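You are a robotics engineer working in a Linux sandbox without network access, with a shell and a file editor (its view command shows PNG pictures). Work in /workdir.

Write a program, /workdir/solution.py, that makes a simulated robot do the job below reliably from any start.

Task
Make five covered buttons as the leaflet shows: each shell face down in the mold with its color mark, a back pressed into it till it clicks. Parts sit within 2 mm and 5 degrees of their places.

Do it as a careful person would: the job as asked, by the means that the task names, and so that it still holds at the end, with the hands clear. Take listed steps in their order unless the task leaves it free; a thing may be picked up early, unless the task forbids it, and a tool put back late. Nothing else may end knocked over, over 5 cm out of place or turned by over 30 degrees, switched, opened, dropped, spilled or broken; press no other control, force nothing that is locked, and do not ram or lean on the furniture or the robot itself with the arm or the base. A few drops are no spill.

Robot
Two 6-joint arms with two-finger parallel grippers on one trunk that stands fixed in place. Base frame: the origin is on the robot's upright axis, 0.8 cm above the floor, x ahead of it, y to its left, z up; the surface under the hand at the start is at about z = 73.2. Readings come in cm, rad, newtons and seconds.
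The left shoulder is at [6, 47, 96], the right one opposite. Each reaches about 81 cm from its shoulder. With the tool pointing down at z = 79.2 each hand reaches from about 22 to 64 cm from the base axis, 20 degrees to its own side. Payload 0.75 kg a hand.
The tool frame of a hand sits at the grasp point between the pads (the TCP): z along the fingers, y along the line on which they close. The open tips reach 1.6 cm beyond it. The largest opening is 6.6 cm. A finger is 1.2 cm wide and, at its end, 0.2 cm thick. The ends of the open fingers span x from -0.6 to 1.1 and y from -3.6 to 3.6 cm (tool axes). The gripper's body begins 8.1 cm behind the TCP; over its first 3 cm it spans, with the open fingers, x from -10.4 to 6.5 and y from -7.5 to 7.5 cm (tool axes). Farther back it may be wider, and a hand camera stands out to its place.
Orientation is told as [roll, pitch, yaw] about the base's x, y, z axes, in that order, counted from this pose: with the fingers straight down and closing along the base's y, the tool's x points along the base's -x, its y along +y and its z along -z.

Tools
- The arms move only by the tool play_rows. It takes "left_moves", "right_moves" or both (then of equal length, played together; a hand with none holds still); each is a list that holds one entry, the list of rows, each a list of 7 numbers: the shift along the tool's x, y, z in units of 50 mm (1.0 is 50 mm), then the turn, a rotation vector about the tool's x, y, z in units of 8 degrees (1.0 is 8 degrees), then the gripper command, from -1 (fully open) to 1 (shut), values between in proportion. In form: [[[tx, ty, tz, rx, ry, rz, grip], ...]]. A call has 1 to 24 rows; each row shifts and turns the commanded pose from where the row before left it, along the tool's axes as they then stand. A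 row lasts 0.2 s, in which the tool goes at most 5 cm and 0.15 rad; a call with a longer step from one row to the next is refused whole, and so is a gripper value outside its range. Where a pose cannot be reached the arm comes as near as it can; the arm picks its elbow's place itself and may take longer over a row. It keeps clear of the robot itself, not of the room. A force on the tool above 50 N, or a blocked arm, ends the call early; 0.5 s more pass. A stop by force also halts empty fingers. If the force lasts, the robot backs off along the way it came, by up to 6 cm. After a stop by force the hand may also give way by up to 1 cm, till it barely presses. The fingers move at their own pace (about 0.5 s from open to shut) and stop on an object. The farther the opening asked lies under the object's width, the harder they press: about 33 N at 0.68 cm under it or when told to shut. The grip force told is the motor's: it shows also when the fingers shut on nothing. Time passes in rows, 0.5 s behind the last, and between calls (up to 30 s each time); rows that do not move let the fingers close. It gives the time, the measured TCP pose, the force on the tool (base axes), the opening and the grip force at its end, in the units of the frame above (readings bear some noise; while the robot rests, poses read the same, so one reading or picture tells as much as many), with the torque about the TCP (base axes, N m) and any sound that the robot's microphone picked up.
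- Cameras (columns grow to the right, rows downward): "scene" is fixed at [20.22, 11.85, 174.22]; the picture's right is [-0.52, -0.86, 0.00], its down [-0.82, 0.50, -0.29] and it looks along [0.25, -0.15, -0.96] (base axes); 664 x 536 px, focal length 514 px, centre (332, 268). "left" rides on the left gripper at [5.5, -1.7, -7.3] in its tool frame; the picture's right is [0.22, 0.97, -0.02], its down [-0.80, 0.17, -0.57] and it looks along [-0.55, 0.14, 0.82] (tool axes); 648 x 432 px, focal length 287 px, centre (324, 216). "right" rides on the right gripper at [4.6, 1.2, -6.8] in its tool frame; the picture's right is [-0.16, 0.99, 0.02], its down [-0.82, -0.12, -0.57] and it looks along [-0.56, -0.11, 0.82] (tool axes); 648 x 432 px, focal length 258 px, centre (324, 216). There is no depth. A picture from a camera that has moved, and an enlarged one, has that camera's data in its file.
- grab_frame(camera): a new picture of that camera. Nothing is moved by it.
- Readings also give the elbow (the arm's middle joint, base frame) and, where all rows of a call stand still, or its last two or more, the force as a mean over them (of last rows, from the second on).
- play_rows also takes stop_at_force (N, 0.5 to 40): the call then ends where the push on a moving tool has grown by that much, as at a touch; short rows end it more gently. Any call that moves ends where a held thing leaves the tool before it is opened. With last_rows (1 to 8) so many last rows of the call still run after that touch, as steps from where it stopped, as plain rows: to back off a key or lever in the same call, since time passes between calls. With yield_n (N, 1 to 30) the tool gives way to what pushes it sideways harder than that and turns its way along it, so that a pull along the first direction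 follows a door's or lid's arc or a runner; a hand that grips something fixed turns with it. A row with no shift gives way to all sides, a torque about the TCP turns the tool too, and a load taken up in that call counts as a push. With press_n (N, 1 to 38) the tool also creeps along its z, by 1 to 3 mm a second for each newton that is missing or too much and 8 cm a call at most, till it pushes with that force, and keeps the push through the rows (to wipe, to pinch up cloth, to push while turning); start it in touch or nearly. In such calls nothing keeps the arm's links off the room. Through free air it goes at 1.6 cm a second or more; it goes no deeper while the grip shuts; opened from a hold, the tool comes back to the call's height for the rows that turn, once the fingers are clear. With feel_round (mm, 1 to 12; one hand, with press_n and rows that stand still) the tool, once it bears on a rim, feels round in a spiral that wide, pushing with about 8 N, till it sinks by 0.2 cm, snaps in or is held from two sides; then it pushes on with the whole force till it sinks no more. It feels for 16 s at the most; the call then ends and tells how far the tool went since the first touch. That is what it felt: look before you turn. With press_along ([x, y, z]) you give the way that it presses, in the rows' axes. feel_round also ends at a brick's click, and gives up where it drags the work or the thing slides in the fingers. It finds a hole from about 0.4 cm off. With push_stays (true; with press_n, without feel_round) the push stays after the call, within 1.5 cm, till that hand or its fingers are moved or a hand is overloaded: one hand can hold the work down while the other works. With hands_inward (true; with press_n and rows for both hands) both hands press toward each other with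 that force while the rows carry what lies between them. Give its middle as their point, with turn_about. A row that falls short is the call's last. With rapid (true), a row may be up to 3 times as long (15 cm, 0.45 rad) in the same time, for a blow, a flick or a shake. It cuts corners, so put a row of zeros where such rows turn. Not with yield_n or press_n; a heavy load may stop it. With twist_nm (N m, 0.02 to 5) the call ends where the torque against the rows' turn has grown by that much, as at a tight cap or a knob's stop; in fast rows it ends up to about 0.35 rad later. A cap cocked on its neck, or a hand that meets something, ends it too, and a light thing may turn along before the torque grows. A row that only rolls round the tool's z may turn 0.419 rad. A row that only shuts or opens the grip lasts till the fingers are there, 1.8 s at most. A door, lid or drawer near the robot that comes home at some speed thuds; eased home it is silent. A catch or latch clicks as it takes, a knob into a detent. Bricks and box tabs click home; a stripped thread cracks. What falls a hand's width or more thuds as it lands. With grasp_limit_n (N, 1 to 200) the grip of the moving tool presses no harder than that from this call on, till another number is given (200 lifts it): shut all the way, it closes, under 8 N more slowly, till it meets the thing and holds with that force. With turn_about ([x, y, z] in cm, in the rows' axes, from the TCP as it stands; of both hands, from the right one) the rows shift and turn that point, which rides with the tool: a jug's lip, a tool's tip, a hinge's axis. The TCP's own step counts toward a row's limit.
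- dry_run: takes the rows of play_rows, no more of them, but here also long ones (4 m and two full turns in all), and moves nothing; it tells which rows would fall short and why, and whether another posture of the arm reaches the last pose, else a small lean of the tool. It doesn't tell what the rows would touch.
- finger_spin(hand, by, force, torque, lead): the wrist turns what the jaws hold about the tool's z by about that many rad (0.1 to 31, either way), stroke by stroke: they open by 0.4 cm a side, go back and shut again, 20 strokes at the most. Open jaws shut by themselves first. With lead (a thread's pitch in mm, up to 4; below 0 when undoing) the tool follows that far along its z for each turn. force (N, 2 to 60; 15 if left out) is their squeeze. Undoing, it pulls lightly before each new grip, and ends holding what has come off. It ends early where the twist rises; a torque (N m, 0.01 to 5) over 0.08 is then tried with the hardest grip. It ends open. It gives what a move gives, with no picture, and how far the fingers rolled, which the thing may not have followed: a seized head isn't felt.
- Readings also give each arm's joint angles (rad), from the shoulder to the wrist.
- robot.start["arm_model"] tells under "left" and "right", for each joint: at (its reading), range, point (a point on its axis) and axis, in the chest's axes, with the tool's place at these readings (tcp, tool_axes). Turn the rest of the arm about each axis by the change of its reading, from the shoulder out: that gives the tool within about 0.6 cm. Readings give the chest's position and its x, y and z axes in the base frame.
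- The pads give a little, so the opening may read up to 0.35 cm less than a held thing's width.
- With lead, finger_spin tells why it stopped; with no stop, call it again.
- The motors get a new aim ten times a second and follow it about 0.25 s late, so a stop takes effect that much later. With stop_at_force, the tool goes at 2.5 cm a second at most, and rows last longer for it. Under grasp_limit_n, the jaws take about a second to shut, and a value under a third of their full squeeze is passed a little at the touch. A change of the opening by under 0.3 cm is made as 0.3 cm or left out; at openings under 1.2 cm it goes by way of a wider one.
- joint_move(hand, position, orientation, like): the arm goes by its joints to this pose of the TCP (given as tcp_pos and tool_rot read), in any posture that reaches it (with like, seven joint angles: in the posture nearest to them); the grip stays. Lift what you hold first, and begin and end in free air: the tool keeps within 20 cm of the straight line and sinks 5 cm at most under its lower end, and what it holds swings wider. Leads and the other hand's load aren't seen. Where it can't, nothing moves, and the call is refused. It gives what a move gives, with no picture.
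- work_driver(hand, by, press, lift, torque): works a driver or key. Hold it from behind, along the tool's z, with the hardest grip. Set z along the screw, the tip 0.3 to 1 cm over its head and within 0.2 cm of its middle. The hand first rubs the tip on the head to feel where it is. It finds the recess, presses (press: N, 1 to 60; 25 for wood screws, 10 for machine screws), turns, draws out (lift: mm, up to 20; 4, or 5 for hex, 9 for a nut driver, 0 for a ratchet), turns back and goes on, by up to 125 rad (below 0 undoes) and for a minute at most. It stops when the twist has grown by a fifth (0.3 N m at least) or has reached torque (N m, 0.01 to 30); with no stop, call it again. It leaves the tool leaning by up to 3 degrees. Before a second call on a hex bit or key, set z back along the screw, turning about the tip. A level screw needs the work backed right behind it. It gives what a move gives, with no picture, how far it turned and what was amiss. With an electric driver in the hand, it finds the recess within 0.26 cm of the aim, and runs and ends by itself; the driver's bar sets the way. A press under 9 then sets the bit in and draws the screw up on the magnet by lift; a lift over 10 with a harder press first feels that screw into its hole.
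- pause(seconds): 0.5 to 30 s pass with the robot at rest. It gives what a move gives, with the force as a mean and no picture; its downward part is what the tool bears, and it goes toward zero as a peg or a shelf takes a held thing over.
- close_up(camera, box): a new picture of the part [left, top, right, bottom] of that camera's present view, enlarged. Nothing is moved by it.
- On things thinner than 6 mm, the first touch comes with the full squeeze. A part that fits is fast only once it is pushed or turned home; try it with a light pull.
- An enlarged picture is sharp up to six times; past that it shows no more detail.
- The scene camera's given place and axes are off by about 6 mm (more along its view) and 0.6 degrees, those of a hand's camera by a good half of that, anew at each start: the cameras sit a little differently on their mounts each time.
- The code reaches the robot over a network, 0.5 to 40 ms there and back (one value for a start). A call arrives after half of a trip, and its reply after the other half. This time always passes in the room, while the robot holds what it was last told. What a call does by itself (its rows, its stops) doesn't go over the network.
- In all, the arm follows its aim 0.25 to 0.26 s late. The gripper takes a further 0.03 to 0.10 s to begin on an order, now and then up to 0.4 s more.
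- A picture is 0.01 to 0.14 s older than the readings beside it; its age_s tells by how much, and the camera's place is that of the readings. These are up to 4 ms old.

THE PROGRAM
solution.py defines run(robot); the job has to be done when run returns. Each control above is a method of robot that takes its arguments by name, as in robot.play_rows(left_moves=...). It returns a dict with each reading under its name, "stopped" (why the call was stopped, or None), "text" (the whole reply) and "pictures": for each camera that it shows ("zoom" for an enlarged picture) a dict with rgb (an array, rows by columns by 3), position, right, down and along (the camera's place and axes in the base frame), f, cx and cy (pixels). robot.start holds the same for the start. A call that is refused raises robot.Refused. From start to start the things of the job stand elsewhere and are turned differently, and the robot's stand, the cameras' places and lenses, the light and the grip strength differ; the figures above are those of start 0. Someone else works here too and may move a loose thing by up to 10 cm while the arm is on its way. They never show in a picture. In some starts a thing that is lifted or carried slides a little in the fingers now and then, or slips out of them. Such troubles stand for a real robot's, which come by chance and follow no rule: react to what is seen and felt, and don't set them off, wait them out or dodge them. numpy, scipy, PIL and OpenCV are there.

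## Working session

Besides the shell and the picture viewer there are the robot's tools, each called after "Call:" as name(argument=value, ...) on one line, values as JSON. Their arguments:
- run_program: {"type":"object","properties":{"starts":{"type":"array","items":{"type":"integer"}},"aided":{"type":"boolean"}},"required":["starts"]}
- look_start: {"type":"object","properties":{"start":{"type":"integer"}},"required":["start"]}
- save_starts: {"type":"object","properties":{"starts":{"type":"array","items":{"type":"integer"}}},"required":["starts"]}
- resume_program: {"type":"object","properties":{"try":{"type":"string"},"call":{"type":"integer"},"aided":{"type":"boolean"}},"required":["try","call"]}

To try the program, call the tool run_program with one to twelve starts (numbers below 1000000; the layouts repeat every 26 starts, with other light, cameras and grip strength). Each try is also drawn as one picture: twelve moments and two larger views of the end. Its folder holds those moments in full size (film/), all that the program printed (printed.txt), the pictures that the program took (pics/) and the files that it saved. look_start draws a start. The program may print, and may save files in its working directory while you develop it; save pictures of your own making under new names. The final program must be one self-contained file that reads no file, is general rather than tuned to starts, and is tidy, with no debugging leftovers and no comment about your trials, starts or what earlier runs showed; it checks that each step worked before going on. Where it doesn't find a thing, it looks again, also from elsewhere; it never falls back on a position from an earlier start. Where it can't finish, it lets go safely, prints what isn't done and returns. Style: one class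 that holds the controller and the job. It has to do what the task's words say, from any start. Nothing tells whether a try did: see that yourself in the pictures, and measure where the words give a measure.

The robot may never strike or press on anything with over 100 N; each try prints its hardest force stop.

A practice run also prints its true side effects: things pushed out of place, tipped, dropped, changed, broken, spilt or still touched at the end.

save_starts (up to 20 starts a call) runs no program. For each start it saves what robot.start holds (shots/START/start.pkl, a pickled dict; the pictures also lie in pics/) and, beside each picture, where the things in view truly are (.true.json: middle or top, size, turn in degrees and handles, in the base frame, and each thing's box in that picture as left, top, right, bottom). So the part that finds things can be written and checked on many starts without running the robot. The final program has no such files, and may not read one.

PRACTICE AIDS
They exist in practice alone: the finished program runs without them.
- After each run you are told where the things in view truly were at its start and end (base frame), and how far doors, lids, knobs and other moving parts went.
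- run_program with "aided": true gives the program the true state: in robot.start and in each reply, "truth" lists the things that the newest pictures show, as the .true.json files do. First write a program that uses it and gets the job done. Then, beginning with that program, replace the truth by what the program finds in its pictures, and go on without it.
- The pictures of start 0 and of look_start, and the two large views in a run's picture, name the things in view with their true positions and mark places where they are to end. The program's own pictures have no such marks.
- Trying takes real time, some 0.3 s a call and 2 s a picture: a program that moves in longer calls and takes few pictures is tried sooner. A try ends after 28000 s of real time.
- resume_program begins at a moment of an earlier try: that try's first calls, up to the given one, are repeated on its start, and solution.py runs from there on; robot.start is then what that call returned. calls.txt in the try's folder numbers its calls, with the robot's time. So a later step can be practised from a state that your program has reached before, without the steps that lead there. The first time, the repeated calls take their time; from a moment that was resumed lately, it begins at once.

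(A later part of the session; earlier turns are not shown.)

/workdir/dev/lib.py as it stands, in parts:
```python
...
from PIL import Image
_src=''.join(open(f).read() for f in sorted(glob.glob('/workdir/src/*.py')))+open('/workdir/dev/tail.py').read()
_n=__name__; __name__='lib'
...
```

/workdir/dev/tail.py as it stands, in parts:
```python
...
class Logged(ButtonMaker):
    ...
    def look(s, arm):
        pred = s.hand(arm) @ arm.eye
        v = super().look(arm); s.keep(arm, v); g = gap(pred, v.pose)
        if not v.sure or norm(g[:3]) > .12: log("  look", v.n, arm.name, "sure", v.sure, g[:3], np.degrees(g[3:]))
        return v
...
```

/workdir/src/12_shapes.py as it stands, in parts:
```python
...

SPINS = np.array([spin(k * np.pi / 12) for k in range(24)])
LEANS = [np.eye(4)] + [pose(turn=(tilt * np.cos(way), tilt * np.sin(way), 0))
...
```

```bash
cd /workdir && head -5 src/15_init.py && python - <<'E'
import re
p='src/12_shapes.py'; s=open(p).read()
s=s.replace("SPINS = np.array(","# Turns about the vertical, and tilts away from it, that are tried in planning and in recognising.\nSPINS = np.array(",1)
s=s.rstrip("\n")+'\n    """Controls the two arms, finds the things with the hands\' cameras, and does the job."""\n\n'
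open(p,'w').write(s)
p='dev/tail.py'; s=open(p).read()
s=s.replace("        v = super().look(arm); s.keep","        e = arm.doubt; v = super().look(arm); v.sure = arm.doubt is not e; s.keep")
open(p,'w').write(s)
E
cat src/*.py > solution.py && python -m py_compile solution.py && awk 'length>120' solution.py | wc -l && wc solution.py && sed -n 1,520p solution.py
```

```text
    def __init__(self, robot):
        self.robot, self.reading, self.clicked = robot, robot.start, False
        self.random, self.scale = np.random.default_rng(0), 1.0
        self.base, self.arms, self.block, self.home = None, [], None, None
        self.molds = [Record(size=size, along=along, mark=None, shell=None, back=None, done=False)
0
 1561 10203 82667 solution.py
"""Makes five covered buttons: shells into their molds, backs pressed into the shells.

Lengths are in cm and poses are 4 x 4 matrices. The world frame is the ruled cutting mat: z = 0 on
the mat, x and y along its lines. Every hand picture is registered to these lines, which keeps both
arms calibrated. The "hand" frame has the tool's axes and lies between the very tips of the fingers.
"""
from collections import Counter
from itertools import combinations, product
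from types import SimpleNamespace as Record

import cv2
import numpy as np
from scipy import ndimage
from scipy.spatial.transform import Rotation

# The mat: the size of its cells, and its rough height, which the cameras refine
CELL, MAT_HEIGHT = 2.54, 74.0

# The robot
JOINTS = [0, 1, 3, 4, 5, 6]                 # the third of the seven readings is a fixed joint
FINE_JOINTS = [1, 3, 4]                     # shoulder and wrist make the last millimetres
LAG_RISING = np.array([.003, .007, .006, .003, .006, .005])         # command minus angle, by friction
LAG_FALLING = np.array([-.003, -.023, -.005, -.003, -.008, -.005])
STIFFNESS = np.array([270, 270, 270, 70, 70, 70]) * 100.0           # N cm / rad
OPEN, TIP_BEYOND_TCP = 6.6, 1.6
GRIPPER_BODY = np.array([(x, side * y, -9.7) for x, y in ((6.5, 3), (2, 7.5), (-2, 7.5), (-10.4, 3.5))
                         for side in (-1, 1)])
WRIST = np.array([0, 0, -21.6])
TRUNK_FRONT = 16.5
DOWN = np.diag([-1.0, 1, -1, 1])
UP = np.array([0, 0, 1.0])

# The things at scale 1. Each has its origin in the middle of its rim's top; a back's x runs along its shank.
SHELL_RADIUS = {"small": 1.45, "medium": 1.9, "large": 2.4}
MOLDS = [("small", 11.2), ("medium", 6.2), ("large", 0.0), ("medium", -6.2), ("small", -11.2)]
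MOLD_TOP, MOLD_DEPTH, MOLD_WALL, SHELL_HEIGHT, SHELL_DEPTH, DISC_HEIGHT = 2.9, 0.7, 0.456, 1.1, 0.35, 0.3
DOME_FOOT = 0.62                            # the height of an overturned shell's outline
SHANK = np.array([1.3, 0.5, 1.0])
MARK = np.array([-4.15, 0, -0.7])           # a colour mark, from its mold
BLOCK_MIDDLE, BLOCK_HALF = np.array([-0.9, 0, -0.7]), np.array([4.5, 14.05])

# Working
CLEAR_HEIGHT = 6.6                          # the fingertips cross the table this high
PACE = 3.5                                  # cm a row
PATIENCE = 600                              # seconds for one part
TOUCH, HARDEST_PRESS = 10, 37               # N
PARK = (26, 35)                             # ahead of and beside the robot
CALIBRATION_STATIONS = [(32, 20, 24, 0, -10), (40, 25, 15, 30, 10), (38, 30, 20, -70, -20), (28, 12, 14, -45, 0),
                        (26, 20, 10, 0, 0)]
TRAY = (-3, 26)                             # ahead of and beside the block: where parts are looked for first
VIEWPOINTS = [(11, 27, 0), (2, 31, -80), (-4, 22, 0), (-4, 4, -30), (8, 5, -70), (3, 35, 70), (-15, 15, -20),
              (19, 30, 0)]                  # and where else, with the camera's yaw
DETOUR = 4                                  # planning costs: a stop on the mat,
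END_GRIP, ASKEW = 25, 40                    # a shank held by its ends, or set out of line,
BALKED = 10                                 # and a posture in which a step has failed
SURE = 0.5                                  # the share of its edges by which a part is known


class Mishap(Exception):
    """A step did not work out."""


def norm(v):
    return np.linalg.norm(v, axis=-1)


def unit(v):
    return v / (norm(v)[..., None] + 1e-12)


def pose(shift=(0, 0, 0), turn=(0, 0, 0)):
    """The pose with this position and rotation vector."""
    T = np.eye(4)
    T[:3, :3], T[:3, 3] = cv2.Rodrigues(np.array(turn, float))[0], shift
    return T


def turn_of(T):
    return Rotation.from_matrix(T[:3, :3]).as_rotvec()


def spin(angle):
    return pose(turn=(0, 0, angle))


def leaning(pitch):
    """A hand that points down, and ahead by this angle."""
    return pose(turn=(0, -pitch, 0)) @ DOWN


def inverse(T):
    return np.linalg.inv(T)


def apply(T, points):
    return np.asarray(points) @ T[:3, :3].T + T[:3, 3]


def nudged(T, step):
    """T shifted by step[:3] and turned about its own origin by step[3:], both in the outer axes."""
    moved = pose(turn=step[3:]) @ T
    moved[:3, 3] = T[:3, 3] + step[:3]
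    return moved


def gap(A, B):
    """The step that nudges A into B."""
    return np.r_[B[:3, 3] - A[:3, 3], turn_of(B[:3, :3] @ A[:3, :3].T)]


def apart(A, B):
    """The level distance between two poses."""
    return norm(A[:2, 3] - B[:2, 3])


def beside(points, T, half, radius):
    """The level distance of points from an upright box at pose T with these half sides and round corners."""
    return norm(np.maximum(np.abs(apply(inverse(T), points)[..., :2]) - half, 0)) - radius


def best_of(scored):
    return max(scored, key=lambda entry: entry[1])


def raised(T, height):
    return pose(UP * height) @ T


def drawn_back(hand, length):
    """The hand drawn up between the planes of its fingers."""
    return pose(length * unit(UP - hand[2, 1] * hand[:3, 1])) @ hand


def tilt_of(T):
    return np.arccos(np.clip(T[2, 2], -1, 1))


def yaw_of(T):
    return np.arctan2(T[1, 0], T[0, 0])


def angle_about(axis, a, b):
    return np.arctan2((np.cross(a, b) * axis).sum(axis=-1), (a * b).sum(axis=-1))


def project(view, points):
    local = apply(inverse(view.pose), points)
    return view.centre + view.f * local[..., :2] / np.maximum(local[..., 2:], 0.1)


def along_sight(view, T, height):
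    """An upright pose at this height that is seen in the same place as T."""
    eye = view.pose[:3, 3]
    return pose(eye + (T[:3, 3] - eye) * (height - eye[2]) / (T[2, 3] - eye[2]))


def robust_step(jacobian, residual, weight, width, damping=1e-6):
    """One Gauss-Newton step that disregards residuals far beyond the width."""
    weighted = jacobian.T * (weight / (1 + (residual / width) ** 2) ** 2)
    return -np.linalg.solve(weighted @ jacobian + damping * np.eye(len(weighted)), weighted @ residual)


# A shape is an array of edge samples, each a point, the edge's direction and a face that shows the edge.

def ring(radius, height, outward=0, count=48):
    """A circular edge that shows from above, from outside (outward 1) or from inside (-1)."""
    angle = np.linspace(0, 2 * np.pi, count, endpoint=False)
    radial = np.stack([np.cos(angle), np.sin(angle), 0 * angle], axis=1)
    face = outward * radial + UP * (not outward)
    return np.stack([radius * radial + height * UP, np.cross(UP, radial), face], axis=1)


def line(a, b, face, count=8):
    points = np.linspace(a, b, count + 2)[1:-1]
    return np.stack(np.broadcast_arrays(points, unit(np.subtract(b, a)), face), axis=1)


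def placed(shape, T=np.eye(4), scale=1.0):
    shape = shape @ T[:3, :3].T
    shape[:, 0] = shape[:, 0] * scale + T[:3, 3]
    return shape


def mold_outside(radius):
    return np.vstack([ring(radius + MOLD_WALL, -0.03), ring(radius + MOLD_WALL, -0.63, 1)])


def mold_inside(radius):
    return np.vstack([ring(radius + 0.178, 0), ring(radius + 0.058, -0.12), ring(radius + 0.045, -MOLD_DEPTH, -1)])


def shell_rings(radius):
    return np.vstack([ring(radius, -0.07), ring(radius - 0.16, 0), ring(radius - 0.26, -0.1),
                      ring(radius - 0.26, -SHELL_DEPTH, -1)])


def back_rings(radius):
    return np.vstack([ring(radius, -0.05), ring(radius - 0.05, 0), ring(radius - 0.205, 0), ring(0.8, 0),
                      ring(radius, -0.215, 1)])


def underside_rings(radius):
    return np.vstack([ring(radius - 0.085, 0), ring(radius, -0.085), ring(radius, -0.25, 1)])


def pleats_shape(radius):
    """The wavy edge of the cloth that is tucked into a shell."""
    angle = (np.arange(26)[:, None] + [-0.2, -0.07, 0.07, 0.2]).reshape(-1, 1) * np.pi / 13
    radial = np.hstack([np.cos(angle), np.sin(angle), 0 * angle])
    share = 0.62 + 0.04 * np.sin(13 * angle)
    run = unit(share * np.cross(UP, radial) + 0.52 * np.cos(13 * angle) * radial)
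    past_wall = unit((radius * (1 - share) - 0.2) * UP - SHELL_DEPTH * radial)
    return np.stack([radius * share * radial - SHELL_DEPTH * UP, run, past_wall], axis=1)


def shank_shape():
    x, y, z = SHANK * (0.5, 0.5, 1)
    edges = []
    for a, b in product((-1, 1), repeat=2):
        edges += [line((a * x, b * y, 0), (a * x, b * y, z - 0.2), face) for face in ((a, 0, 0), (0, b, 0))]
        edges.append(line((0, b * y, z), (a * (x - 0.2), b * y, z), UP))
        edges.append(line((0, b * y, 0), (a * x, b * y, 0), (0, b, 0), 4))
    return np.vstack(edges)


def finger_corners(side, width, length):
    """A fingertip's corners, indexed by tip or root, inner or outer face, far or camera's side."""
    tip = np.array([[(x, side * (width / 2 + y), 0) for x in (-0.5, 0.5)] for y in (0, 0.14)])
    taper = np.array([[(x, side * y, -1) for x in (-0.37, 0.19)] for y in (0.1, 0.44)])
    return np.stack([tip, tip + length * taper])


def fingers_shape(width):
    edges = []
    for side in (-1, 1):
        tip, root = finger_corners(side, width, 1.2)
        edges += [line(tip[0, 0], tip[0, 1], -UP), line(tip[0, 0], root[0, 0], -UP), line(tip[1, 1], root[1, 1], -UP)]
    return np.vstack(edges)


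# Turns about the vertical, and tilts away from it, that are tried in planning and in recognising.
SPINS = np.array([spin(k * np.pi / 12) for k in range(24)])
LEANS = [np.eye(4)] + [pose(turn=(tilt * np.cos(way), tilt * np.sin(way), 0))
                       for tilt, count in ((0.3, 6), (0.55, 12), (0.75, 14), (0.93, 16))
                       for way in np.arange(count) * 2 * np.pi / count]


class ButtonMaker:
    """Controls the two arms, finds the things with the hands' cameras, and does the job."""

    def __init__(self, robot):
        self.robot, self.reading, self.clicked = robot, robot.start, False
        self.random, self.scale = np.random.default_rng(0), 1.0
        self.base, self.arms, self.block, self.home = None, [], None, None
        self.molds = [Record(size=size, along=along, mark=None, shell=None, back=None, done=False)
                      for size, along in MOLDS]
        self.mishaps = 0
        self.loose, self.bad_spots, self.disturbed, self.last_seen = [], [], False, None

    # ------------------------------------------------------------------ arms

    def make_arm(self, name):
        """An arm's kinematic model, its camera's mount and its state."""
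        start = self.robot.start
        model, chest = start["arm_model"][name], np.array(start["chest position"])
        arm = Record(name=name, side=1 if name == "left" else -1,
                     opening=OPEN, load=None, parked=False, sag=0, balked=[],
                     zero=np.array(model["at"])[JOINTS], limits=np.array(model["range"])[JOINTS],
                     points=np.array(model["point"])[JOINTS] + chest, axes=unit(np.array(model["axis"])[JOINTS]),
                     tool=pose(model["tcp"] + chest, turn_of(np.array(model["tool_axes"]).T)))
        view = self.as_view(start["pictures"][name])
        arm.mount, arm.half_view = inverse(arm.tool) @ view.pose, np.arctan(view.centre[1] / view.f)
        arm.eye = pose((0, 0, -TIP_BEYOND_TCP)) @ arm.mount
        # What the readings miss: joint offsets, a shift of the stand, a shift and turn of the camera.
        arm.error = np.zeros(15)
        arm.doubt = np.diag([.04, .02, .02, .07, .05, .05] + [3, 3, 1.2] + [.3] * 3 + [.008] * 3) ** 2
        arm.seen_at = arm.zero
        self.adopt_reading(arm)
        return arm

    def other(self, arm):
        return self.arms[arm is self.arms[0]]

    @staticmethod
    def forward(arm, q):
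        """The tool's pose as the robot reckons it, and its Jacobian."""
        T, axes, points = np.eye(4), np.empty((6, 3)), np.empty((6, 3))
        for i in range(6):
            axes[i], points[i] = T[:3, :3] @ arm.axes[i], apply(T, arm.points[i])
            T = T @ pose(turn=arm.axes[i] * (q[i] - arm.zero[i]))
            T[:3, 3] = points[i] - T[:3, :3] @ arm.points[i]
        T = T @ arm.tool
        return T, np.vstack([np.cross(axes, T[:3, 3] - points).T, axes.T])

    def true_forward(self, arm, q):
        """The hand's calibrated pose on the mat, and its Jacobian."""
        tool, J = self.forward(arm, q + arm.error[:6])
        tool = pose(arm.error[6:9]) @ self.base @ tool
        hand = tool @ nudged(arm.mount, arm.error[9:]) @ inverse(arm.eye)
        shifts, turns = self.base[:3, :3] @ J[:3], self.base[:3, :3] @ J[3:]
        return hand, np.vstack([shifts + np.cross(turns.T, hand[:3, 3] - tool[:3, 3]).T, turns])

    @staticmethod
    def solve(forward, arm, goal, q):
        """Joint angles near q for the goal, and by how much they miss it."""
        scale = np.array([1, 1, 1, 20, 20, 20.0])
        for _ in range(25):
            T, J = forward(arm, q)
            miss, J = gap(T, goal) * scale, J * scale[:, None]
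            if norm(miss) < 1e-3:
                break
            step = np.linalg.solve(J.T @ J + (0.01 + norm(miss)) * np.eye(6), J.T @ miss)
            q = q + step / max(1, np.abs(step).max() / 0.4)
        return q, norm(miss)

    def read_tool(self, arm):
        turn = Rotation.from_euler("xyz", self.reading[arm.name + "_tool_rot"]).as_rotvec()
        return pose(self.reading[arm.name + "_tcp_pos"], turn) @ DOWN

    def joints(self, arm, tool=None):
        """The joint angles, refined by the finer reading of the tool's pose."""
        rough = np.array(self.reading[arm.name + "_joint angles"])[JOINTS]
        return self.solve(self.forward, arm, self.read_tool(arm) if tool is None else tool, rough)[0]

    def hand(self, arm):
        return self.true_forward(arm, self.joints(arm))[0]

    def width(self, arm):
        return self.reading[arm.name + "_gripper_width"]

    def pressure(self, arm):
        return self.reading[arm.name + "_contact_force"][2]

    def adopt_reading(self, arm):
        """After a stop the commanded pose is the measured one."""
        arm.sent, arm.aim = self.read_tool(arm), self.joints(arm)

    @staticmethod
    def angles(arm, tools):
        """The angles between the links, with the elbow up, for any array of tool poses."""
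        upper, fore, hand = norm(np.diff(np.vstack([arm.points[[1, 2, 4]], arm.tool[:3, 3]]), axis=0))
        closing, pointing, tcp = np.moveaxis(tools[..., :3, 1:], -1, 0)
        out = tcp - hand * pointing - arm.points[1]
        span, bearing = norm(out), np.arctan2(out[..., 1], out[..., 0])
        slope = np.arcsin(out[..., 2] / span)
        rise, fall = (np.arccos(np.clip((a * a + span * span - b * b) / (2 * a * span), -1, 1))
                      for a, b in ((upper, fore), (fore, upper)))
        ahead = unit(out * (1, 1, 0))
        forearm = ahead * np.cos(slope - fall)[..., None] + UP * np.sin(slope - fall)[..., None]
        hinge = unit(np.cross(forearm, pointing))
        return np.stack([-arm.side * bearing, -slope - rise, rise + fall,
                         -arm.side * angle_about(forearm, np.cross(UP, ahead), hinge),
                         angle_about(hinge, forearm, pointing),
                         -arm.side * angle_about(pointing, hinge, closing)], axis=-1)

    @staticmethod
    def room(arm, q):
        """How far the joints are from their limits."""
        return np.minimum(q - arm.limits[:, 0], arm.limits[:, 1] - q).min(axis=-1)

    def postures(self, arm, hands):
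        """Joint angles for any array of hand poses, and by how much they stay within their ranges."""
        tools = inverse(pose(arm.error[6:9]) @ self.base) @ hands @ arm.eye @ inverse(nudged(arm.mount, arm.error[9:]))
        angles = self.angles(arm, tools) - arm.error[:6]
        q = angles + arm.zero - self.angles(arm, arm.tool)
        return q, np.minimum.reduce([self.room(arm, q), angles[..., 2] - 0.2, q[..., 4] - 0.25])

    def play(self, arm, aims, rest=1):
        """Sends the arm through these commanded joint angles, a row each. False if it was stopped."""
        way = [arm.aim]
        for aim in list(aims) + [aims[-1]] * rest:
            step = gap(self.forward(arm, way[-1])[0], self.forward(arm, aim)[0])
            way.extend(np.linspace(way[-1], aim, int(max(norm(step[:3]) / 4.7, norm(step[3:]) / 0.141)) + 2)[1:])
        for first in range(1, len(way), 24):
            rows, sent = [], arm.sent
            for aim in way[first:first + 24]:
                tool = self.forward(arm, aim)[0]
                step, sent = inverse(sent) @ tool, tool
                row = np.r_[step[:3, 3] / 5, turn_of(step) / np.radians(8), 1 - 2 * arm.opening / OPEN]
                rows.append(np.round(row, 7).tolist())
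            self.reading = self.robot.play_rows(**{arm.name + "_moves": [rows]})
            arm.sent, arm.aim = sent, aim
            self.clicked |= any(sound in self.reading["text"].partition("heard")[2] for sound in ("snap", "click"))
            if self.reading["stopped"]:
                self.adopt_reading(arm)
                return False
            if "out of reach" in self.reading["text"]:
                arm.balked.append(way[-1])
                self.renew_command(arm)
                return False
        return True

    def renew_command(self, arm):
        """Commands a known pose, a little above the hand, after rows have fallen short."""
        try:
            tool = raised(self.read_tool(arm), 1)
            self.reading = self.robot.joint_move(hand=arm.name, position=tool[:3, 3].tolist(),
                                                 orientation=list(self.reading[arm.name + "_tool_rot"]),
                                                 like=list(self.reading[arm.name + "_joint angles"]))
            arm.sent, arm.aim = tool, self.joints(arm, tool)
        except self.robot.Refused:
            self.adopt_reading(arm)

    def glide(self, arm, aim, pace, rest=1):
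        """Takes the command along a straight line to the aim, by pace cm a row at most."""
        begin, end = arm.sent[:3, 3], self.forward(arm, aim)[0][:3, 3]
        count = int(norm(end - begin) / pace) + 1
        while True:
            shares = np.linspace(0, 1, count + 1)[:, None]
            seeds = arm.aim + shares * (aim - arm.aim)
            tools = [self.forward(arm, q)[0] for q in seeds]
            widest = max(norm(gap(a, b)[3:]) for a, b in zip(tools, tools[1:]))
            if widest < 0.14:
                break
            count = int(count * widest / 0.14) + 1
        for tool, share in zip(tools, shares):
            tool[:3, 3] = begin + share * (end - begin)
        way = [self.solve(self.forward, arm, tool, q) + (q,) for tool, q in zip(tools[1:-1], seeds[1:-1])]
        straight = all(miss < 0.05 and self.room(arm, exact) > 0 for exact, miss, _ in way)
        return self.play(arm, [exact if straight else q for exact, _, q in way] + [aim], rest)

    def level_way(self, arm, begin, end):
        """Joint angles, a row each, for a straight way on which the hand turns about the vertical; or None."""
        turn = yaw_of(end @ inverse(begin))
        lean = gap(spin(turn) @ begin, end)[3:]
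        shift = end[:3, 3] - begin[:3, 3]
        for turn in (turn, turn - np.copysign(2 * np.pi, turn)):
            count = int(max(norm(shift) / PACE, (abs(turn) + norm(lean)) / 0.11)) + 1
            hands = [pose(begin[:3, 3] + share * shift) @ spin((share - 1) * turn) @ pose(turn=(share - 1) * lean)
                     @ pose(turn=turn_of(end)) for share in np.linspace(0, 1, count + 1)]
            q, room = self.postures(arm, np.array(hands))
            if room[1:].min() > -0.03 and np.abs(np.diff(q, axis=0)).max() < 0.5:
                return q[1:]
        return None

    def lead(self, arm):
        """How far the command lies below the hand, as an angle of the shoulder."""
        q = self.joints(arm)
        lifts = self.forward(arm, q)[1][2]
        return lifts @ (arm.aim - q) / lifts[1]

    def note_sag(self, arm, before):
        """Learns from a move up or down how far the shoulder sags."""
        shift = gap(before, self.hand(arm))
        if abs(shift[2]) > max(0.1, 0.7 * norm(shift[:2])):
            usual = LAG_RISING[1] if shift[2] < 0 else LAG_FALLING[1] - .004
            arm.sag = np.clip(self.lead(arm) - usual, -.025, min(arm.sag + .004, .005))

    def move(self, arm, hand, rest=1):
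        """Moves the hand to a pose, leading each joint by its friction."""
        goal, room = self.postures(arm, hand)
        if room < -0.12:
            raise Mishap(f"the {arm.name} arm cannot reach that far")
        goal, q, before = self.solve(self.true_forward, arm, hand, goal)[0], self.joints(arm), self.hand(arm)
        aim = goal + np.clip(arm.aim - q + 4 * (goal - q), LAG_FALLING, LAG_RISING)
        aim[1] += arm.sag
        way = self.level_way(arm, before, hand)
        if way is None or len(way) < 3:
            arrived = self.glide(arm, aim, PACE, rest)
        else:
            arrived = self.play(arm, way + np.linspace(arm.aim - q, aim - way[-1], len(way) + 1)[1:], rest)
        if not arrived:
            raise Mishap(f"the {arm.name} arm did not get there: {self.reading['stopped'] or 'out of reach'}")
        self.note_sag(arm, before)

    def settle(self, arm, hand, sideways, vertical, tries=10):
        """Brings the fingertips the last millimetres to a pose, asking less with each try. False if it fails."""
        for count in range(tries + 1):
            now, J = self.true_forward(arm, self.joints(arm))
            miss = hand[:3, 3] - now[:3, 3]
            near = max(norm(miss[:2]) / sideways, abs(miss[2]) / vertical) < 1 + count / 8
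            if near or count == tries or miss[2] < 0 and self.pressure(arm) > TOUCH:
                return near
            step = np.zeros(6)
            step[FINE_JOINTS] = 0.8 * np.linalg.solve(J[:3, FINE_JOINTS], miss)
            lead = self.lead(arm) - arm.sag
            if abs(step[1] * J[2, 1]) < vertical / 2:
                step[1] = 0
            elif step[1] > 0:
                step[1] += max(0, LAG_RISING[1] - .003 - lead)
            else:
                step[1] += min(-.002, LAG_FALLING[1] - lead)
            if not self.glide(arm, arm.aim + step, 0.6, rest=0):
                return False
            self.note_sag(arm, now)

    def grip(self, arm, opening, rows=2):
        arm.opening = float(np.clip(opening, 0, OPEN))
        return self.play(arm, [arm.aim], rows - 1)

    # ------------------------------------------------------------------ cameras and the mat

    @staticmethod
    def as_view(picture):
        axes = np.stack([picture["right"], picture["down"], picture["along"]], axis=1)
        return Record(rgb=np.asarray(picture["rgb"]), pose=pose(picture["position"], turn_of(axes)),
                      f=picture["f"], centre=np.array([picture["cx"], picture["cy"]]) - 0.5,
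                      hidden=None, slopes=None, fields={})

    @staticmethod
    def mat_lines(view):
        """Points on light, straight lines on green: their rays, line planes and weights."""
        red, green, blue = cv2.split(cv2.GaussianBlur(view.rgb.astype(np.float32), (0, 0), 2))
        mat = (green > 1.1 * red + 2) & (green > 0.8 * blue) & (green > 30)
        mat = cv2.erode(mat.astype(np.uint8), np.ones((5, 5)), borderValue=0) > 0
        light = np.log(view.rgb.mean(axis=2, dtype=np.float32) + 15)
        gx, gy, xx, xy, yy = (ndimage.gaussian_filter(light, 1.4, order=order)[mat]
                              for order in ((0, 1), (1, 0), (0, 2), (1, 1), (2, 0)))
        spread = np.hypot((xx - yy) / 2, xy)
        bold = spread - (xx + yy) / 2
        across = np.exp(0.5j * np.arctan2(-2 * xy, yy - xx))
        offset = (gx * across.real + gy * across.imag) / np.maximum(bold, 1e-9)
        ridge = (bold > 0.006) & (np.abs(2 * spread - bold) < 0.4 * bold) & (np.abs(offset) < 0.65)
        mat[mat] = ridge
        piece = ndimage.label(mat, np.ones((3, 3)))[0][mat] - 1
        length = np.bincount(piece)[piece]

        def piece_mean(z):
            return (np.bincount(piece, z.real) + 1j * np.bincount(piece, z.imag))[piece] / length
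```

Call:
run_program(starts=[208,209,210,211,212,213,214,215,216,217,218,219])

```text
start 208: the program ran to its end; ended at 495 s after 465 calls; force stops 0; side effects: none; picture: runs/036_start208/film.png
truly, at the start (base frame, cm): mold block middle [45.6, 4.1, 74.6], turned -76.0 degrees; button shell middle [44.6, 33.1, 75.3], turned -76.0 degrees; button shell middle [38.3, 22.8, 75.3], turned -76.0 degrees; button shell middle [53.7, 30.1, 75.3], turned -76.0 degrees; button shell middle [36.3, 31.1, 75.3], turned -76.0 degrees; button shell middle [46.6, 24.8, 75.3], turned -76.0 degrees; small button back middle [65.1, -27.9, 74.8], turned -143.0 degrees; medium button back middle [62.0, -24.3, 74.8], turned -79.0 degrees; large button back middle [44.4, -16.2, 74.8], turned 115.0 degrees; medium button back middle [45.5, -28.7, 74.4], turned -116.0 degrees; small button back middle [54.5, -30.2, 74.8], turned -58.0 degrees; shell board middle [44.6, 31.1, 74.0], turned -76.0 degrees; backs board middle [57.3, -20.3, 73.7], turned -76.0 degrees
truly, at the end (base frame, cm): mold block middle [45.6, 4.1, 74.6], turned -76.0 degrees; button shell middle [43.7, 15.2, 75.9], turned -93.0 degrees; button shell middle [44.9, 10.3, 75.9], turned -85.0 degrees; button shell middle [46.4, 4.2, 75.9], turned -99.0 degrees; button shell middle [47.8, -1.7, 75.9], turned 10.0 degrees; button shell middle [49.0, -6.6, 75.9], turned 4.0 degrees; small button back middle [49.0, -6.6, 76.8], turned -76.0 degrees; medium button back middle [44.9, 10.3, 76.8], turned -77.0 degrees; large button back middle [46.4, 4.2, 76.8], turned -77.0 degrees; medium button back middle [47.8, -1.7, 76.8], turned 103.0 degrees; small button back middle [43.7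, 15.2, 76.8], turned 103.0 degrees; shell board middle [44.6, 31.1, 74.0], turned -76.0 degrees; folded yellow t-shirt middle [36.3, 59.0, 76.3], turned -75.0 degrees; folded yellow t-shirt middle [37.1, 59.6, 74.2], turned -78.0 degrees; backs board middle [57.3, -20.3, 73.7], turned -76.0 degrees
All five buttons are made.

start 209: the program ran to its end; ended at 601 s after 539 calls; force stops 0; side effects: none; picture: runs/036_start209/film.png
truly, at the start (base frame, cm): mold block middle [48.9, -3.1, 75.6], turned -100.0 degrees; button shell middle [59.6, 23.8, 76.3], turned -100.0 degrees; button shell middle [49.4, 17.3, 76.3], turned -100.0 degrees; button shell middle [67.2, 17.5, 76.3], turned -100.0 degrees; button shell middle [50.8, 25.3, 76.3], turned -100.0 degrees; button shell middle [58.2, 15.7, 76.3], turned -100.0 degrees; small button back middle [37.3, -33.4, 75.7], turned 42.0 degrees; medium button back middle [40.7, -35.5, 75.7], turned 55.0 degrees; large button back middle [56.0, -38.1, 75.7], turned 73.0 degrees; medium button back middle [40.1, -21.4, 75.7], turned 86.0 degrees; small button back middle [39.5, -25.3, 75.7], turned 129.0 degrees; backs board middle [49.3, -30.1, 74.6], turned -99.0 degrees; shell board middle [58.9, 22.0, 74.9], turned -100.0 degrees
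truly, at the end (base frame, cm): mold block middle [48.9, -3.1, 75.6], turned -100.0 degrees; button shell middle [51.7, 7.8, 76.9], turned -119.0 degrees; button shell middle [50.7, 2.9, 76.9], turned -110.0 degrees; button shell middle [49.7, -3.3, 76.9], turned -138.0 degrees; button shell middle [48.6, -9.4, 76.9], turned -128.0 degrees; button shell middle [47.8, -14.3, 76.9], turned -176.0 degrees; small button back middle [47.8, -14.3, 77.7], turned 80.0 degrees; medium button back middle [48.6, -9.4, 77.7], turned 81.0 degrees; large button back middle [49.7, -3.3, 77.7], turned 80.0 degrees; medium button back middle [50.7, 2.9, 77.7], turned -100.0 degrees; small button back middle [51.7, 7.8, 77.7], turned -99.0 degrees; backs board middle [49.3, -30.1, 74.6], turned -99.0 degrees; shell board middle [58.9, 22.0, 74.9], turned -100.0 degrees; folded yellow t-shirt middle [62.4, 50.9, 77.2], turned -99.0 degrees; folded yellow t-shirt middle [63.5, 51.1, 75.1], turned -101.0 degrees
Trying again: a small back is not where it was
Trying again: the left arm did not get there: out of reach
Trying again: the left arm did not get there: out of reach
Trying again: the left arm did not get there: out of reach
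Trying again: the left arm did not get there: out of reach
Trying again: the left arm did not get there: out of reach
Trying again: the left arm did not get there: out of reach
Trying again: the left arm did not get there: out of reach
Trying again: the fingers missed a small back
All five buttons are made.

start 210: the program ran to its end; ended at 460 s after 450 calls; force stops 0; side effects: none; picture: runs/036_start210/film.png
truly, at the start (base frame, cm): mold block middle [49.3, 1.7, 76.1], turned -97.0 degrees; button shell middle [58.4, 29.3, 76.6], turned -97.0 degrees; button shell middle [49.1, 21.7, 76.6], turned -97.0 degrees; button shell middle [65.7, 23.3, 76.6], turned -97.0 degrees; button shell middle [50.1, 30.2, 76.6], turned -97.0 degrees; button shell middle [57.4, 20.8, 76.6], turned -97.0 degrees; small button back middle [55.6, -35.3, 76.2], turned -76.0 degrees; medium button back middle [37.6, -28.0, 75.2], turned 164.0 degrees; large button back middle [61.4, -24.7, 76.2], turned -117.0 degrees; medium button back middle [43.4, -32.6, 76.2], turned -5.0 degrees; small button back middle [53.0, -27.8, 76.2], turned -132.0 degrees; shell board middle [57.8, 27.4, 75.3], turned -97.0 degrees; backs board middle [53.0, -25.9, 75.0], turned -102.0 degrees
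truly, at the end (base frame, cm): mold block middle [49.3, 1.7, 76.1], turned -97.0 degrees; button shell middle [51.4, 13.2, 77.4], turned -114.0 degrees; button shell middle [50.8, 8.0, 77.4], turned -101.0 degrees; button shell middle [50.2, 1.6, 77.4], turned -147.0 degrees; button shell middle [49.4, -4.7, 77.4], turned -35.0 degrees; button shell middle [48.8, -9.9, 77.4], turned -59.0 degrees; small button back middle [48.8, -9.9, 78.3], turned 83.0 degrees; medium button back middle [50.8, 8.0, 78.3], turned -97.0 degrees; large button back middle [50.2, 1.6, 78.3], turned -97.0 degrees; medium button back middle [49.4, -4.7, 78.3], turned 83.0 degrees; small button back middle [51.4, 13.2, 78.3], turned -97.0 degrees; backs board middle [53.0, -25.9, 75.0], turned -102.0 degrees; shell board middle [57.8, 27.4, 75.3], turned -97.0 degrees; folded yellow t-shirt middle [59.6, 56.4, 77.7], turned -95.0 degrees; folded yellow t-shirt middle [60.6, 56.7, 75.5], turned -98.0 degrees
All five buttons are made.

start 211: the program ran to its end; ended at 487 s after 453 calls; force stops 0; side effects: none; picture: runs/036_start211/film.png
truly, at the start (base frame, cm): mold block middle [44.3, 3.9, 74.6], turned -82.0 degrees; button shell middle [46.4, 32.6, 75.3], turned -82.0 degrees; button shell middle [39.7, 24.2, 75.3], turned -82.0 degrees; button shell middle [54.3, 29.1, 75.3], turned -82.0 degrees; button shell middle [38.7, 31.6, 75.3], turned -82.0 degrees; button shell middle [47.4, 25.2, 75.3], turned -82.0 degrees; small button back middle [66.2, -17.0, 74.7], turned -67.0 degrees; medium button back middle [49.9, -30.1, 74.7], turned 116.0 degrees; large button back middle [62.2, -25.6, 74.7], turned -38.0 degrees; medium button back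 middle [41.9, -31.8, 74.5], turned 123.0 degrees; small button back middle [55.9, -28.7, 74.7], turned 131.0 degrees; backs board middle [53.9, -21.8, 73.6], turned -89.0 degrees; shell board middle [46.3, 30.9, 73.9], turned -82.0 degrees
truly, at the end (base frame, cm): mold block middle [44.3, 3.9, 74.6], turned -82.0 degrees; button shell middle [43.5, 15.2, 75.9], turned -98.0 degrees; button shell middle [44.2, 10.2, 75.9], turned -80.0 degrees; button shell middle [45.1, 4.0, 75.9], turned -120.0 degrees; button shell middle [45.9, -2.2, 75.9], turned -171.0 degrees; button shell middle [46.5, -7.2, 75.9], turned 140.0 degrees; small button back middle [43.5, 15.2, 76.7], turned -85.0 degrees; medium button back middle [44.2, 10.2, 76.7], turned -82.0 degrees; large button back middle [45.1, 4.0, 76.7], turned 96.0 degrees; medium button back middle [45.9, -2.2, 76.7], turned -85.0 degrees; small button back middle [46.5, -7.2, 76.7], turned -82.0 degrees; shell board middle [46.3, 30.9, 73.9], turned -82.0 degrees; folded yellow t-shirt middle [41.0, 59.5, 76.2], turned -81.0 degrees; folded yellow t-shirt middle [41.9, 60.0, 74.1], turned -84.0 degrees; backs board middle [53.7, -21.8, 73.6], turned -89.0 degrees
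All five buttons are made.

start 212: the program ran to its end; ended at 480 s after 478 calls; force stops 0; side effects: none; picture: runs/036_start212/film.png
truly, at the start (base frame, cm): mold block middle [46.0, 7.0, 76.1], turned -77.0 degrees; button shell middle [45.2, 36.0, 76.9], turned -77.0 degrees; button shell middle [39.4, 25.8, 76.9], turned -77.0 degrees; button shell middle [53.9, 32.7, 76.9], turned -77.0 degrees; button shell middle [37.4, 34.2, 76.9], turned -77.0 degrees; button shell middle [47.2, 27.6, 76.9], turned -77.0 degrees; small button back middle [50.5, -23.0, 76.3], turned 75.0 degrees; medium button back middle [46.8, -15.7, 76.3], turned -76.0 degrees; large button back middle [63.9, -25.5, 76.3], turned -22.0 degrees; medium button back middle [45.2, -26.9, 75.3], turned -180.0 degrees; small button back middle [58.8, -22.3, 76.3], turned 149.0 degrees; shell board middle [45.3, 34.1, 75.5], turned -77.0 degrees; backs board middle [60.0, -20.6, 75.1], turned -76.0 degrees
truly, at the end (base frame, cm): mold block middle [46.0, 7.0, 76.1], turned -77.0 degrees; button shell middle [44.1, 18.2, 77.4], turned -93.0 degrees; button shell middle [45.3, 13.3, 77.4], turned -90.0 degrees; button shell middle [46.7, 7.2, 77.4], turned -111.0 degrees; button shell middle [48.2, 1.0, 77.4], turned -54.0 degrees; button shell middle [49.4, -3.8, 77.4], turned -21.0 degrees; small button back middle [44.1, 18.2, 78.3], turned 104.0 degrees; medium button back middle [45.3, 13.3, 78.3], turned -76.0 degrees; large button back middle [46.7, 7.2, 78.3], turned 103.0 degrees; medium button back middle [48.2, 1.0, 78.3], turned 103.0 degrees; small button back middle [49.4, -3.8, 78.3], turned -77.0 degrees; shell board middle [45.3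, 34.1, 75.5], turned -77.0 degrees; folded yellow t-shirt middle [37.2, 62.0, 77.8], turned -76.0 degrees; folded yellow t-shirt middle [38.1, 62.6, 75.6], turned -78.0 degrees; backs board middle [60.0, -20.6, 75.1], turned -76.0 degrees
Trying again: a large back is not where it was
All five buttons are made.

start 213: the program ran to its end; ended at 510 s after 482 calls; force stops 0; side effects: none; picture: runs/036_start213/film.png
truly, at the start (base frame, cm): mold block middle [45.0, 7.4, 75.2], turned -76.0 degrees; button shell middle [44.0, 36.3, 76.1], turned -76.0 degrees; button shell middle [37.9, 26.5, 76.1], turned -76.0 degrees; button shell middle [52.7, 33.5, 76.1], turned -76.0 degrees; button shell middle [36.0, 34.3, 76.1], turned -76.0 degrees; button shell middle [45.9, 28.5, 76.1], turned -76.0 degrees; small button back middle [64.2, -23.3, 75.5], turned 97.0 degrees; medium button back middle [57.1, -26.3, 75.5], turned -103.0 degrees; large button back middle [65.1, -13.4, 75.5], turned -83.0 degrees; medium button back middle [43.3, -19.0, 74.5], turned -63.0 degrees; small button back middle [44.5, -25.7, 74.5], turned -74.0 degrees; shell board middle [44.0, 34.5, 74.7], turned -76.0 degrees; backs board middle [58.9, -19.1, 74.4], turned -68.0 degrees; button leaflet middle [78.2, 13.3, 86.8], turned -72.0 degrees
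truly, at the end (base frame, cm): mold block middle [45.0, 7.4, 75.2], turned -76.0 degrees; button shell middle [43.1, 17.8, 76.5], turned -106.0 degrees; button shell middle [44.3, 13.3, 76.5], turned -89.0 degrees; button shell middle [45.8, 7.6, 76.5], turned -109.0 degrees; button shell middle [47.0, 1.9, 76.5], turned -41.0 degrees; button shell middle [48.2, -2.7, 76.5], turned -143.0 degrees; small button back middle [43.1, 17.8, 77.3], turned 104.0 degrees; medium button back middle [47.0, 1.9, 77.3], turned -76.0 degrees; large button back middle [45.8, 7.6, 77.3], turned -77.0 degrees; medium button back middle [44.3, 13.3, 77.3], turned -76.0 degrees; small button back middle [48.2, -2.7, 77.3], turned -76.0 degrees; shell board middle [44.0, 34.5, 74.7], turned -76.0 degrees; folded yellow t-shirt middle [35.6, 62.3, 77.0], turned -75.0 degrees; folded yellow t-shirt middle [36.5, 62.9, 74.9], turned -78.0 degrees; backs board middle [58.9, -19.1, 74.4], turned -68.0 degrees
Trying again: a small back is not where it was
All five buttons are made.

start 214: the program ran to its end; ended at 454 s after 455 calls; force stops 0; side effects: none; picture: runs/036_start214/film.png
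truly, at the start (base frame, cm): mold block middle [46.8, -2.1, 76.4], turned -88.0 degrees; button shell middle [51.5, 26.5, 76.9], turned -88.0 degrees; button shell middle [43.0, 17.8, 76.9], turned -88.0 degrees; button shell middle [60.1, 21.9, 76.9], turned -88.0 degrees; button shell middle [42.6, 26.1, 76.9], turned -88.0 degrees; button shell middle [51.8, 18.2, 76.9], turned -88.0 degrees; small button back middle [42.6, -32.6, 76.5], turned -17.0 degrees; medium button back middle [57.3, -35.8, 76.5], turned -78.0 degrees; large button back middle [61.4, -25.1, 76.5], turned -103.0 degrees; medium button back middle [52.7, -37.5, 76.5], turned -170.0 degrees; small button back middle [44.7, -40.2, 75.5], turned 169.0 degrees; backs board middle [53.4, -28.4, 75.3], turned -88.0 degrees; shell board middle [51.1, 24.6, 75.6], turned -88.0 degrees
truly, at the end (base frame, cm): mold block middle [46.8, -2.1, 76.4], turned -88.0 degrees; button shell middle [47.1, 9.8, 77.8], turned -103.0 degrees; button shell middle [47.3, 4.5, 77.8], turned -76.0 degrees; button shell middle [47.5, -2.1, 77.8], turned -100.0 degrees; button shell middle [47.9, -8.6, 77.8], turned 140.0 degrees; button shell middle [48.2, -13.9, 77.8], turned -124.0 degrees; small button back middle [47.1, 9.8, 78.7], turned 92.0 degrees; medium button back middle [47.3, 4.5, 78.7], turned -87.0 degrees; large button back middle [47.5, -2.1, 78.7], turned -88.0 degrees; medium button back middle [47.9, -8.6, 78.7], turned -87.0 degrees; small button back middle [48.2, -13.9, 78.7], turned -89.0 degrees; shell board middle [51.1, 24.6, 75.6], turned -88.0 degrees; folded yellow t-shirt middle [48.3, 53.5, 78.0], turned -86.0 degrees; backs board middle [53.4, -28.4, 75.3], turned -88.0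 degrees; folded yellow t-shirt middle [49.3, 54.0, 75.8], turned -89.0 degrees
All five buttons are made.

start 215: the program ran to its end; ended at 606 s after 582 calls; force stops 0; side effects: none; picture: runs/036_start215/film.png
truly, at the start (base frame, cm): mold block middle [54.1, 0.1, 74.6], turned -88.0 degrees; button shell middle [58.8, 28.7, 75.2], turned -88.0 degrees; button shell middle [50.7, 20.0, 75.2], turned -88.0 degrees; button shell middle [67.1, 24.0, 75.2], turned -88.0 degrees; button shell middle [50.4, 28.3, 75.2], turned -88.0 degrees; button shell middle [59.2, 20.4, 75.2], turned -88.0 degrees; small button back middle [55.9, -33.4, 74.8], turned -138.0 degrees; medium button back middle [74.9, -29.1, 73.8], turned -34.0 degrees; large button back middle [49.7, -36.0, 74.8], turned 167.0 degrees; medium button back middle [48.7, -27.3, 74.6], turned 101.0 degrees; small button back middle [46.7, -19.7, 73.8], turned -159.0 degrees; backs board middle [60.8, -26.2, 73.7], turned -88.0 degrees; shell board middle [58.5, 26.8, 73.9], turned -88.0 degrees
truly, at the end (base frame, cm): mold block middle [54.4, 0.5, 74.6], turned -87.0 degrees; button shell middle [54.6, 11.0, 75.8], turned -108.0 degrees; button shell middle [54.9, 6.4, 75.8], turned -112.0 degrees; button shell middle [55.2, 0.6, 75.8], turned -102.0 degrees; button shell middle [55.5, -5.3, 75.8], turned 170.0 degrees; button shell middle [55.8, -9.8, 75.8], turned 152.0 degrees; small button back middle [55.8, -9.8, 76.6], turned -86.0 degrees; medium button back middle [55.5, -5.3, 76.6], turned 94.0 degrees; large button back middle [55.2, 0.6, 76.6], turned 63.0 degrees; medium button back middle [54.9, 6.4, 76.6], turned 94.0 degrees; small button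 back middle [54.6, 11.0, 76.6], turned -88.0 degrees; shell board middle [58.5, 26.8, 73.9], turned -88.0 degrees; backs board middle [60.8, -26.2, 73.7], turned -87.0 degrees
Trying again: a medium back does not show clearly in the fingers
All five buttons are made.

start 216: the program ran to its end; ended at 445 s after 451 calls; force stops 0; side effects: none; picture: runs/036_start216/film.png
truly, at the start (base frame, cm): mold block middle [47.8, -7.4, 76.4], turned -104.0 degrees; button shell middle [60.3, 18.8, 77.1], turned -104.0 degrees; button shell middle [49.7, 12.8, 77.1], turned -104.0 degrees; button shell middle [67.4, 11.9, 77.1], turned -104.0 degrees; button shell middle [51.7, 20.9, 77.1], turned -104.0 degrees; button shell middle [58.3, 10.7, 77.1], turned -104.0 degrees; small button back middle [31.4, -39.1, 75.5], turned 30.0 degrees; medium button back middle [38.1, -32.8, 76.5], turned 159.0 degrees; large button back middle [56.7, -35.2, 76.5], turned -125.0 degrees; medium button back middle [37.8, -43.9, 75.5], turned -107.0 degrees; small button back middle [48.5, -42.3, 76.5], turned 160.0 degrees; backs board middle [48.3, -35.3, 75.4], turned -110.0 degrees; shell board middle [59.5, 17.1, 75.7], turned -104.0 degrees
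truly, at the end (base frame, cm): mold block middle [47.8, -7.4, 76.4], turned -104.0 degrees; button shell middle [51.3, 3.5, 77.7], turned -106.0 degrees; button shell middle [50.1, -1.4, 77.7], turned -105.0 degrees; button shell middle [48.5, -7.6, 77.7], turned -124.0 degrees; button shell middle [47.1, -13.7, 77.7], turned -126.0 degrees; button shell middle [45.9, -18.6, 77.7], turned 161.0 degrees; small button back middle [45.9, -18.6, 78.5], turned 76.0 degrees; medium button back middle [50.1, -1.4, 78.5], turned 76.0 degrees; large button back middle [48.5, -7.6, 78.5], turned -104.0 degrees; medium button back middle [47.1, -13.7, 78.5], turned -103.0 degrees; small button back middle [51.3, 3.5, 78.5], turned 75.0 degrees; backs board middle [48.3, -35.3, 75.4], turned -110.0 degrees; shell board middle [59.5, 17.1, 75.7], turned -104.0 degrees; folded yellow t-shirt middle [65.0, 45.6, 78.0], turned -103.0 degrees; folded yellow t-shirt middle [66.0, 45.7, 75.9], turned -105.0 degrees
Trying again: a medium shell is not where it was
All five buttons are made.

start 217: the program ran to its end; ended at 1968 s after 1454 calls; force stops 1, the hardest at 50 N; side effects: none; picture: runs/036_start217/film.png
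truly, at the start (base frame, cm): mold block middle [49.8, -8.4, 75.5], turned -96.0 degrees; button shell middle [58.1, 19.2, 76.1], turned -130.0 degrees; button shell middle [49.1, 12.6, 76.1], turned -96.0 degrees; button shell middle [66.9, 13.6, 76.1], turned -96.0 degrees; button shell middle [49.9, 20.0, 76.1], turned -96.0 degrees; button shell middle [58.0, 11.5, 76.1], turned -96.0 degrees; small button back middle [56.6, -43.1, 75.6], turned 44.0 degrees; medium button back middle [42.4, -43.2, 75.6], turned -79.0 degrees; large button back middle [47.3, -43.5, 75.6], turned -79.0 degrees; medium button back middle [45.3, -30.3, 75.6], turned -85.0 degrees; small button back middle [40.0, -28.6, 74.7], turned -163.0 degrees; backs board middle [52.1, -37.1, 74.6], turned -95.0 degrees; folded yellow t-shirt middle [60.0, 46.4, 77.2], turned -95.0 degrees; folded yellow t-shirt middle [61.0, 46.7, 75.1], turned -98.0 degrees
truly, at the end (base frame, cm): mold block middle [49.4, -8.1, 75.5], turned -94.0 degrees; button shell middle [50.9, 2.4, 76.7], turned -117.0 degrees; button shell middle [50.5, -2.3, 76.7], turned -169.0 degrees; button shell middle [50.1, -8.2, 76.7], turned -113.0 degrees; button shell middle [49.6, -14.0, 76.7], turned -105.0 degrees; button shell middle [49.4, -18.6, 76.7], turned -122.0 degrees; small button back middle [49.4, -18.6, 77.5], turned 86.0 degrees; medium button back middle [50.5, -2.3, 77.5], turned 85.0 degrees; large button back middle [50.1, -8.2, 77.5], turned 86.0 degrees; medium button back middle [49.6, -14.0, 77.5], turned -93.0 degrees; small button back middle [50.9, 2.4, 77.5], turned 112.0 degrees; backs board middle [52.1, -37.1, 74.6], turned -95.0 degrees; folded yellow t-shirt middle [60.0, 46.4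, 77.2], turned -95.0 degrees; shell board middle [58.2, 17.4, 74.9], turned -96.0 degrees
Trying again: a small shell slipped out of the fingers
Trying again: the mold does not show clearly
Trying again: the right arm did not get there: stopped in row 7 (right hand): the held thing left the tool; the commanded pose is now the measured one
Trying again: a small shell slipped out of the fingers
Trying again: the mold does not show clearly
Trying again: the mold does not show clearly
Trying again: the right arm did not get there: stopped in row 11 (right hand): the held thing left the tool; the commanded pose is now the measured one
Trying again: a small shell slipped out of the fingers
Trying again: the right arm did not get there: stopped in row 7 (right hand): the held thing left the tool; the commanded pose is now the measured one
Trying again: a small shell slipped out of the fingers
Trying again: the right arm did not get there: stopped in row 10 (right hand): the held thing left the tool; the commanded pose is now the measured one
Giving up: a small shell does not get to its seat
Trying again: a small shell slipped out of the fingers
Trying again: the right arm did not get there: stopped in row 17 (right hand): the held thing left the tool; the commanded pose is now the measured one
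Trying again: a small back slipped out of the fingers
Trying again: the left arm cannot reach that far
Trying again: the left arm did not get there: stopped in row 3 (left hand): the force on the tool passed its limit at 50 N (the readings are from after the stop); the commanded pose is now the measured one
Trying again: the mold does not show clearly
Trying again: the right arm did not get there: out of reach
Trying again: the mold does not show clearly
Trying again: the mold does not show clearly
Trying again: the right arm did not get there: stopped in row 2 (right hand): the held thing left the tool; the commanded pose is now the measured one
Trying again: a medium shell slipped out of the fingers
Trying again: the right arm did not get there: stopped in row 13 (right hand): the held thing left the tool; the commanded pose is now the measured one
Trying again: a medium shell slipped out of the fingers
Trying again: the right arm did not get there: out of reach
Trying again: the right arm did not get there: out of reach
Trying again: the right arm did not get there: out of reach
Trying again: the right arm did not get there: out of reach
Trying again: the mold does not show clearly
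Giving up: a medium shell does not get to its seat
All five buttons are made.

start 218: the program ran to its end; ended at 414 s after 417 calls; force stops 0; side effects: none; picture: runs/036_start218/film.png
truly, at the start (base frame, cm): mold block middle [44.8, -10.7, 75.7], turned -87.0 degrees; button shell middle [49.3, 17.9, 76.5], turned -87.0 degrees; button shell middle [41.1, 9.3, 76.5], turned -87.0 degrees; button shell middle [57.9, 13.4, 76.5], turned -87.0 degrees; button shell middle [40.7, 17.5, 76.5], turned -87.0 degrees; button shell middle [49.7, 9.7, 76.5], turned -87.0 degrees; small button back middle [50.2, -43.5, 75.9], turned -22.0 degrees; medium button back middle [43.3, -45.5, 75.9], turned -46.0 degrees; large button back middle [60.6, -34.1, 75.9], turned -101.0 degrees; medium button back middle [55.7, -46.0, 75.9], turned -136.0 degrees; small button back middle [37.5, -28.3, 74.9], turned 138.0 degrees; shell board middle [49.0, 16.0, 75.1], turned -87.0 degrees; backs board middle [52.5, -37.5, 74.8], turned -86.0 degrees
truly, at the end (base frame, cm): mold block middle [44.8, -10.7, 75.7], turned -87.0 degrees; button shell middle [45.1, 0.8, 77.1], turned -107.0 degrees; button shell middle [45.3, -4.4, 77.1], turned -54.0 degrees; button shell middle [45.6, -10.7, 77.1], turned -82.0 degrees; button shell middle [46.0, -17.0, 77.1], turned -120.0 degrees; button shell middle [46.2, -22.0, 77.1], turned 148.0 degrees; small button back middle [46.2, -22.0, 77.9], turned 92.0 degrees; medium button back middle [45.3, -4.4, 77.9], turned 93.0 degrees; large button back middle [45.6, -10.7, 77.9], turned -87.0 degrees; medium button back middle [46.0, -17.0, 77.9], turned -87.0 degrees; small button back middle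 [45.1, 0.8, 77.9], turned -87.0 degrees; backs board middle [52.5, -37.5, 74.8], turned -86.0 degrees; shell board middle [49.0, 16.0, 75.1], turned -87.0 degrees
All five buttons are made.

start 219: the program ran to its end; ended at 439 s after 431 calls; force stops 0; side effects: none; picture: runs/036_start219/film.png
truly, at the start (base frame, cm): mold block middle [45.5, 0.9, 76.5], turned -85.0 degrees; button shell middle [49.1, 29.5, 77.3], turned 40.0 degrees; button shell middle [41.6, 21.1, 77.3], turned -85.0 degrees; button shell middle [57.3, 25.5, 77.3], turned -85.0 degrees; button shell middle [40.9, 28.8, 77.3], turned -85.0 degrees; button shell middle [49.7, 21.8, 77.3], turned -85.0 degrees; small button back middle [40.4, -33.6, 75.6], turned 76.0 degrees; medium button back middle [47.9, -33.1, 76.6], turned 145.0 degrees; large button back middle [55.2, -32.1, 76.6], turned 128.0 degrees; medium button back middle [41.7, -17.8, 76.6], turned -116.0 degrees; small button back middle [63.8, -29.1, 76.6], turned -110.0 degrees; shell board middle [48.8, 27.7, 75.8], turned -85.0 degrees; backs board middle [53.2, -25.1, 75.4], turned -85.0 degrees
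truly, at the end (base frame, cm): mold block middle [45.5, 0.8, 76.5], turned -85.0 degrees; button shell middle [45.4, 12.5, 77.8], turned 18.0 degrees; button shell middle [45.9, 7.4, 77.8], turned -99.0 degrees; button shell middle [46.3, 0.9, 77.8], turned -99.0 degrees; button shell middle [46.8, -5.5, 77.8], turned 160.0 degrees; button shell middle [47.3, -10.7, 77.8], turned 161.0 degrees; small button back middle [47.3, -10.7, 78.7], turned 95.0 degrees; medium button back middle [46.8, -5.5, 78.7], turned -84.0 degrees; large button back middle [46.3, 0.9, 78.7], turned -85.0 degrees; medium button back middle [45.9, 7.4, 78.7], turned -85.0 degrees; small button back middle [45.4, 12.5, 78.7], turned -85.0 degrees; shell board middle [48.8, 27.7, 75.8], turned -85.0 degrees; folded yellow t-shirt middle [45.0, 56.5, 78.1], turned -84.0 degrees; backs board middle [53.2, -25.1, 75.4], turned -85.0 degrees
All five buttons are made.
```

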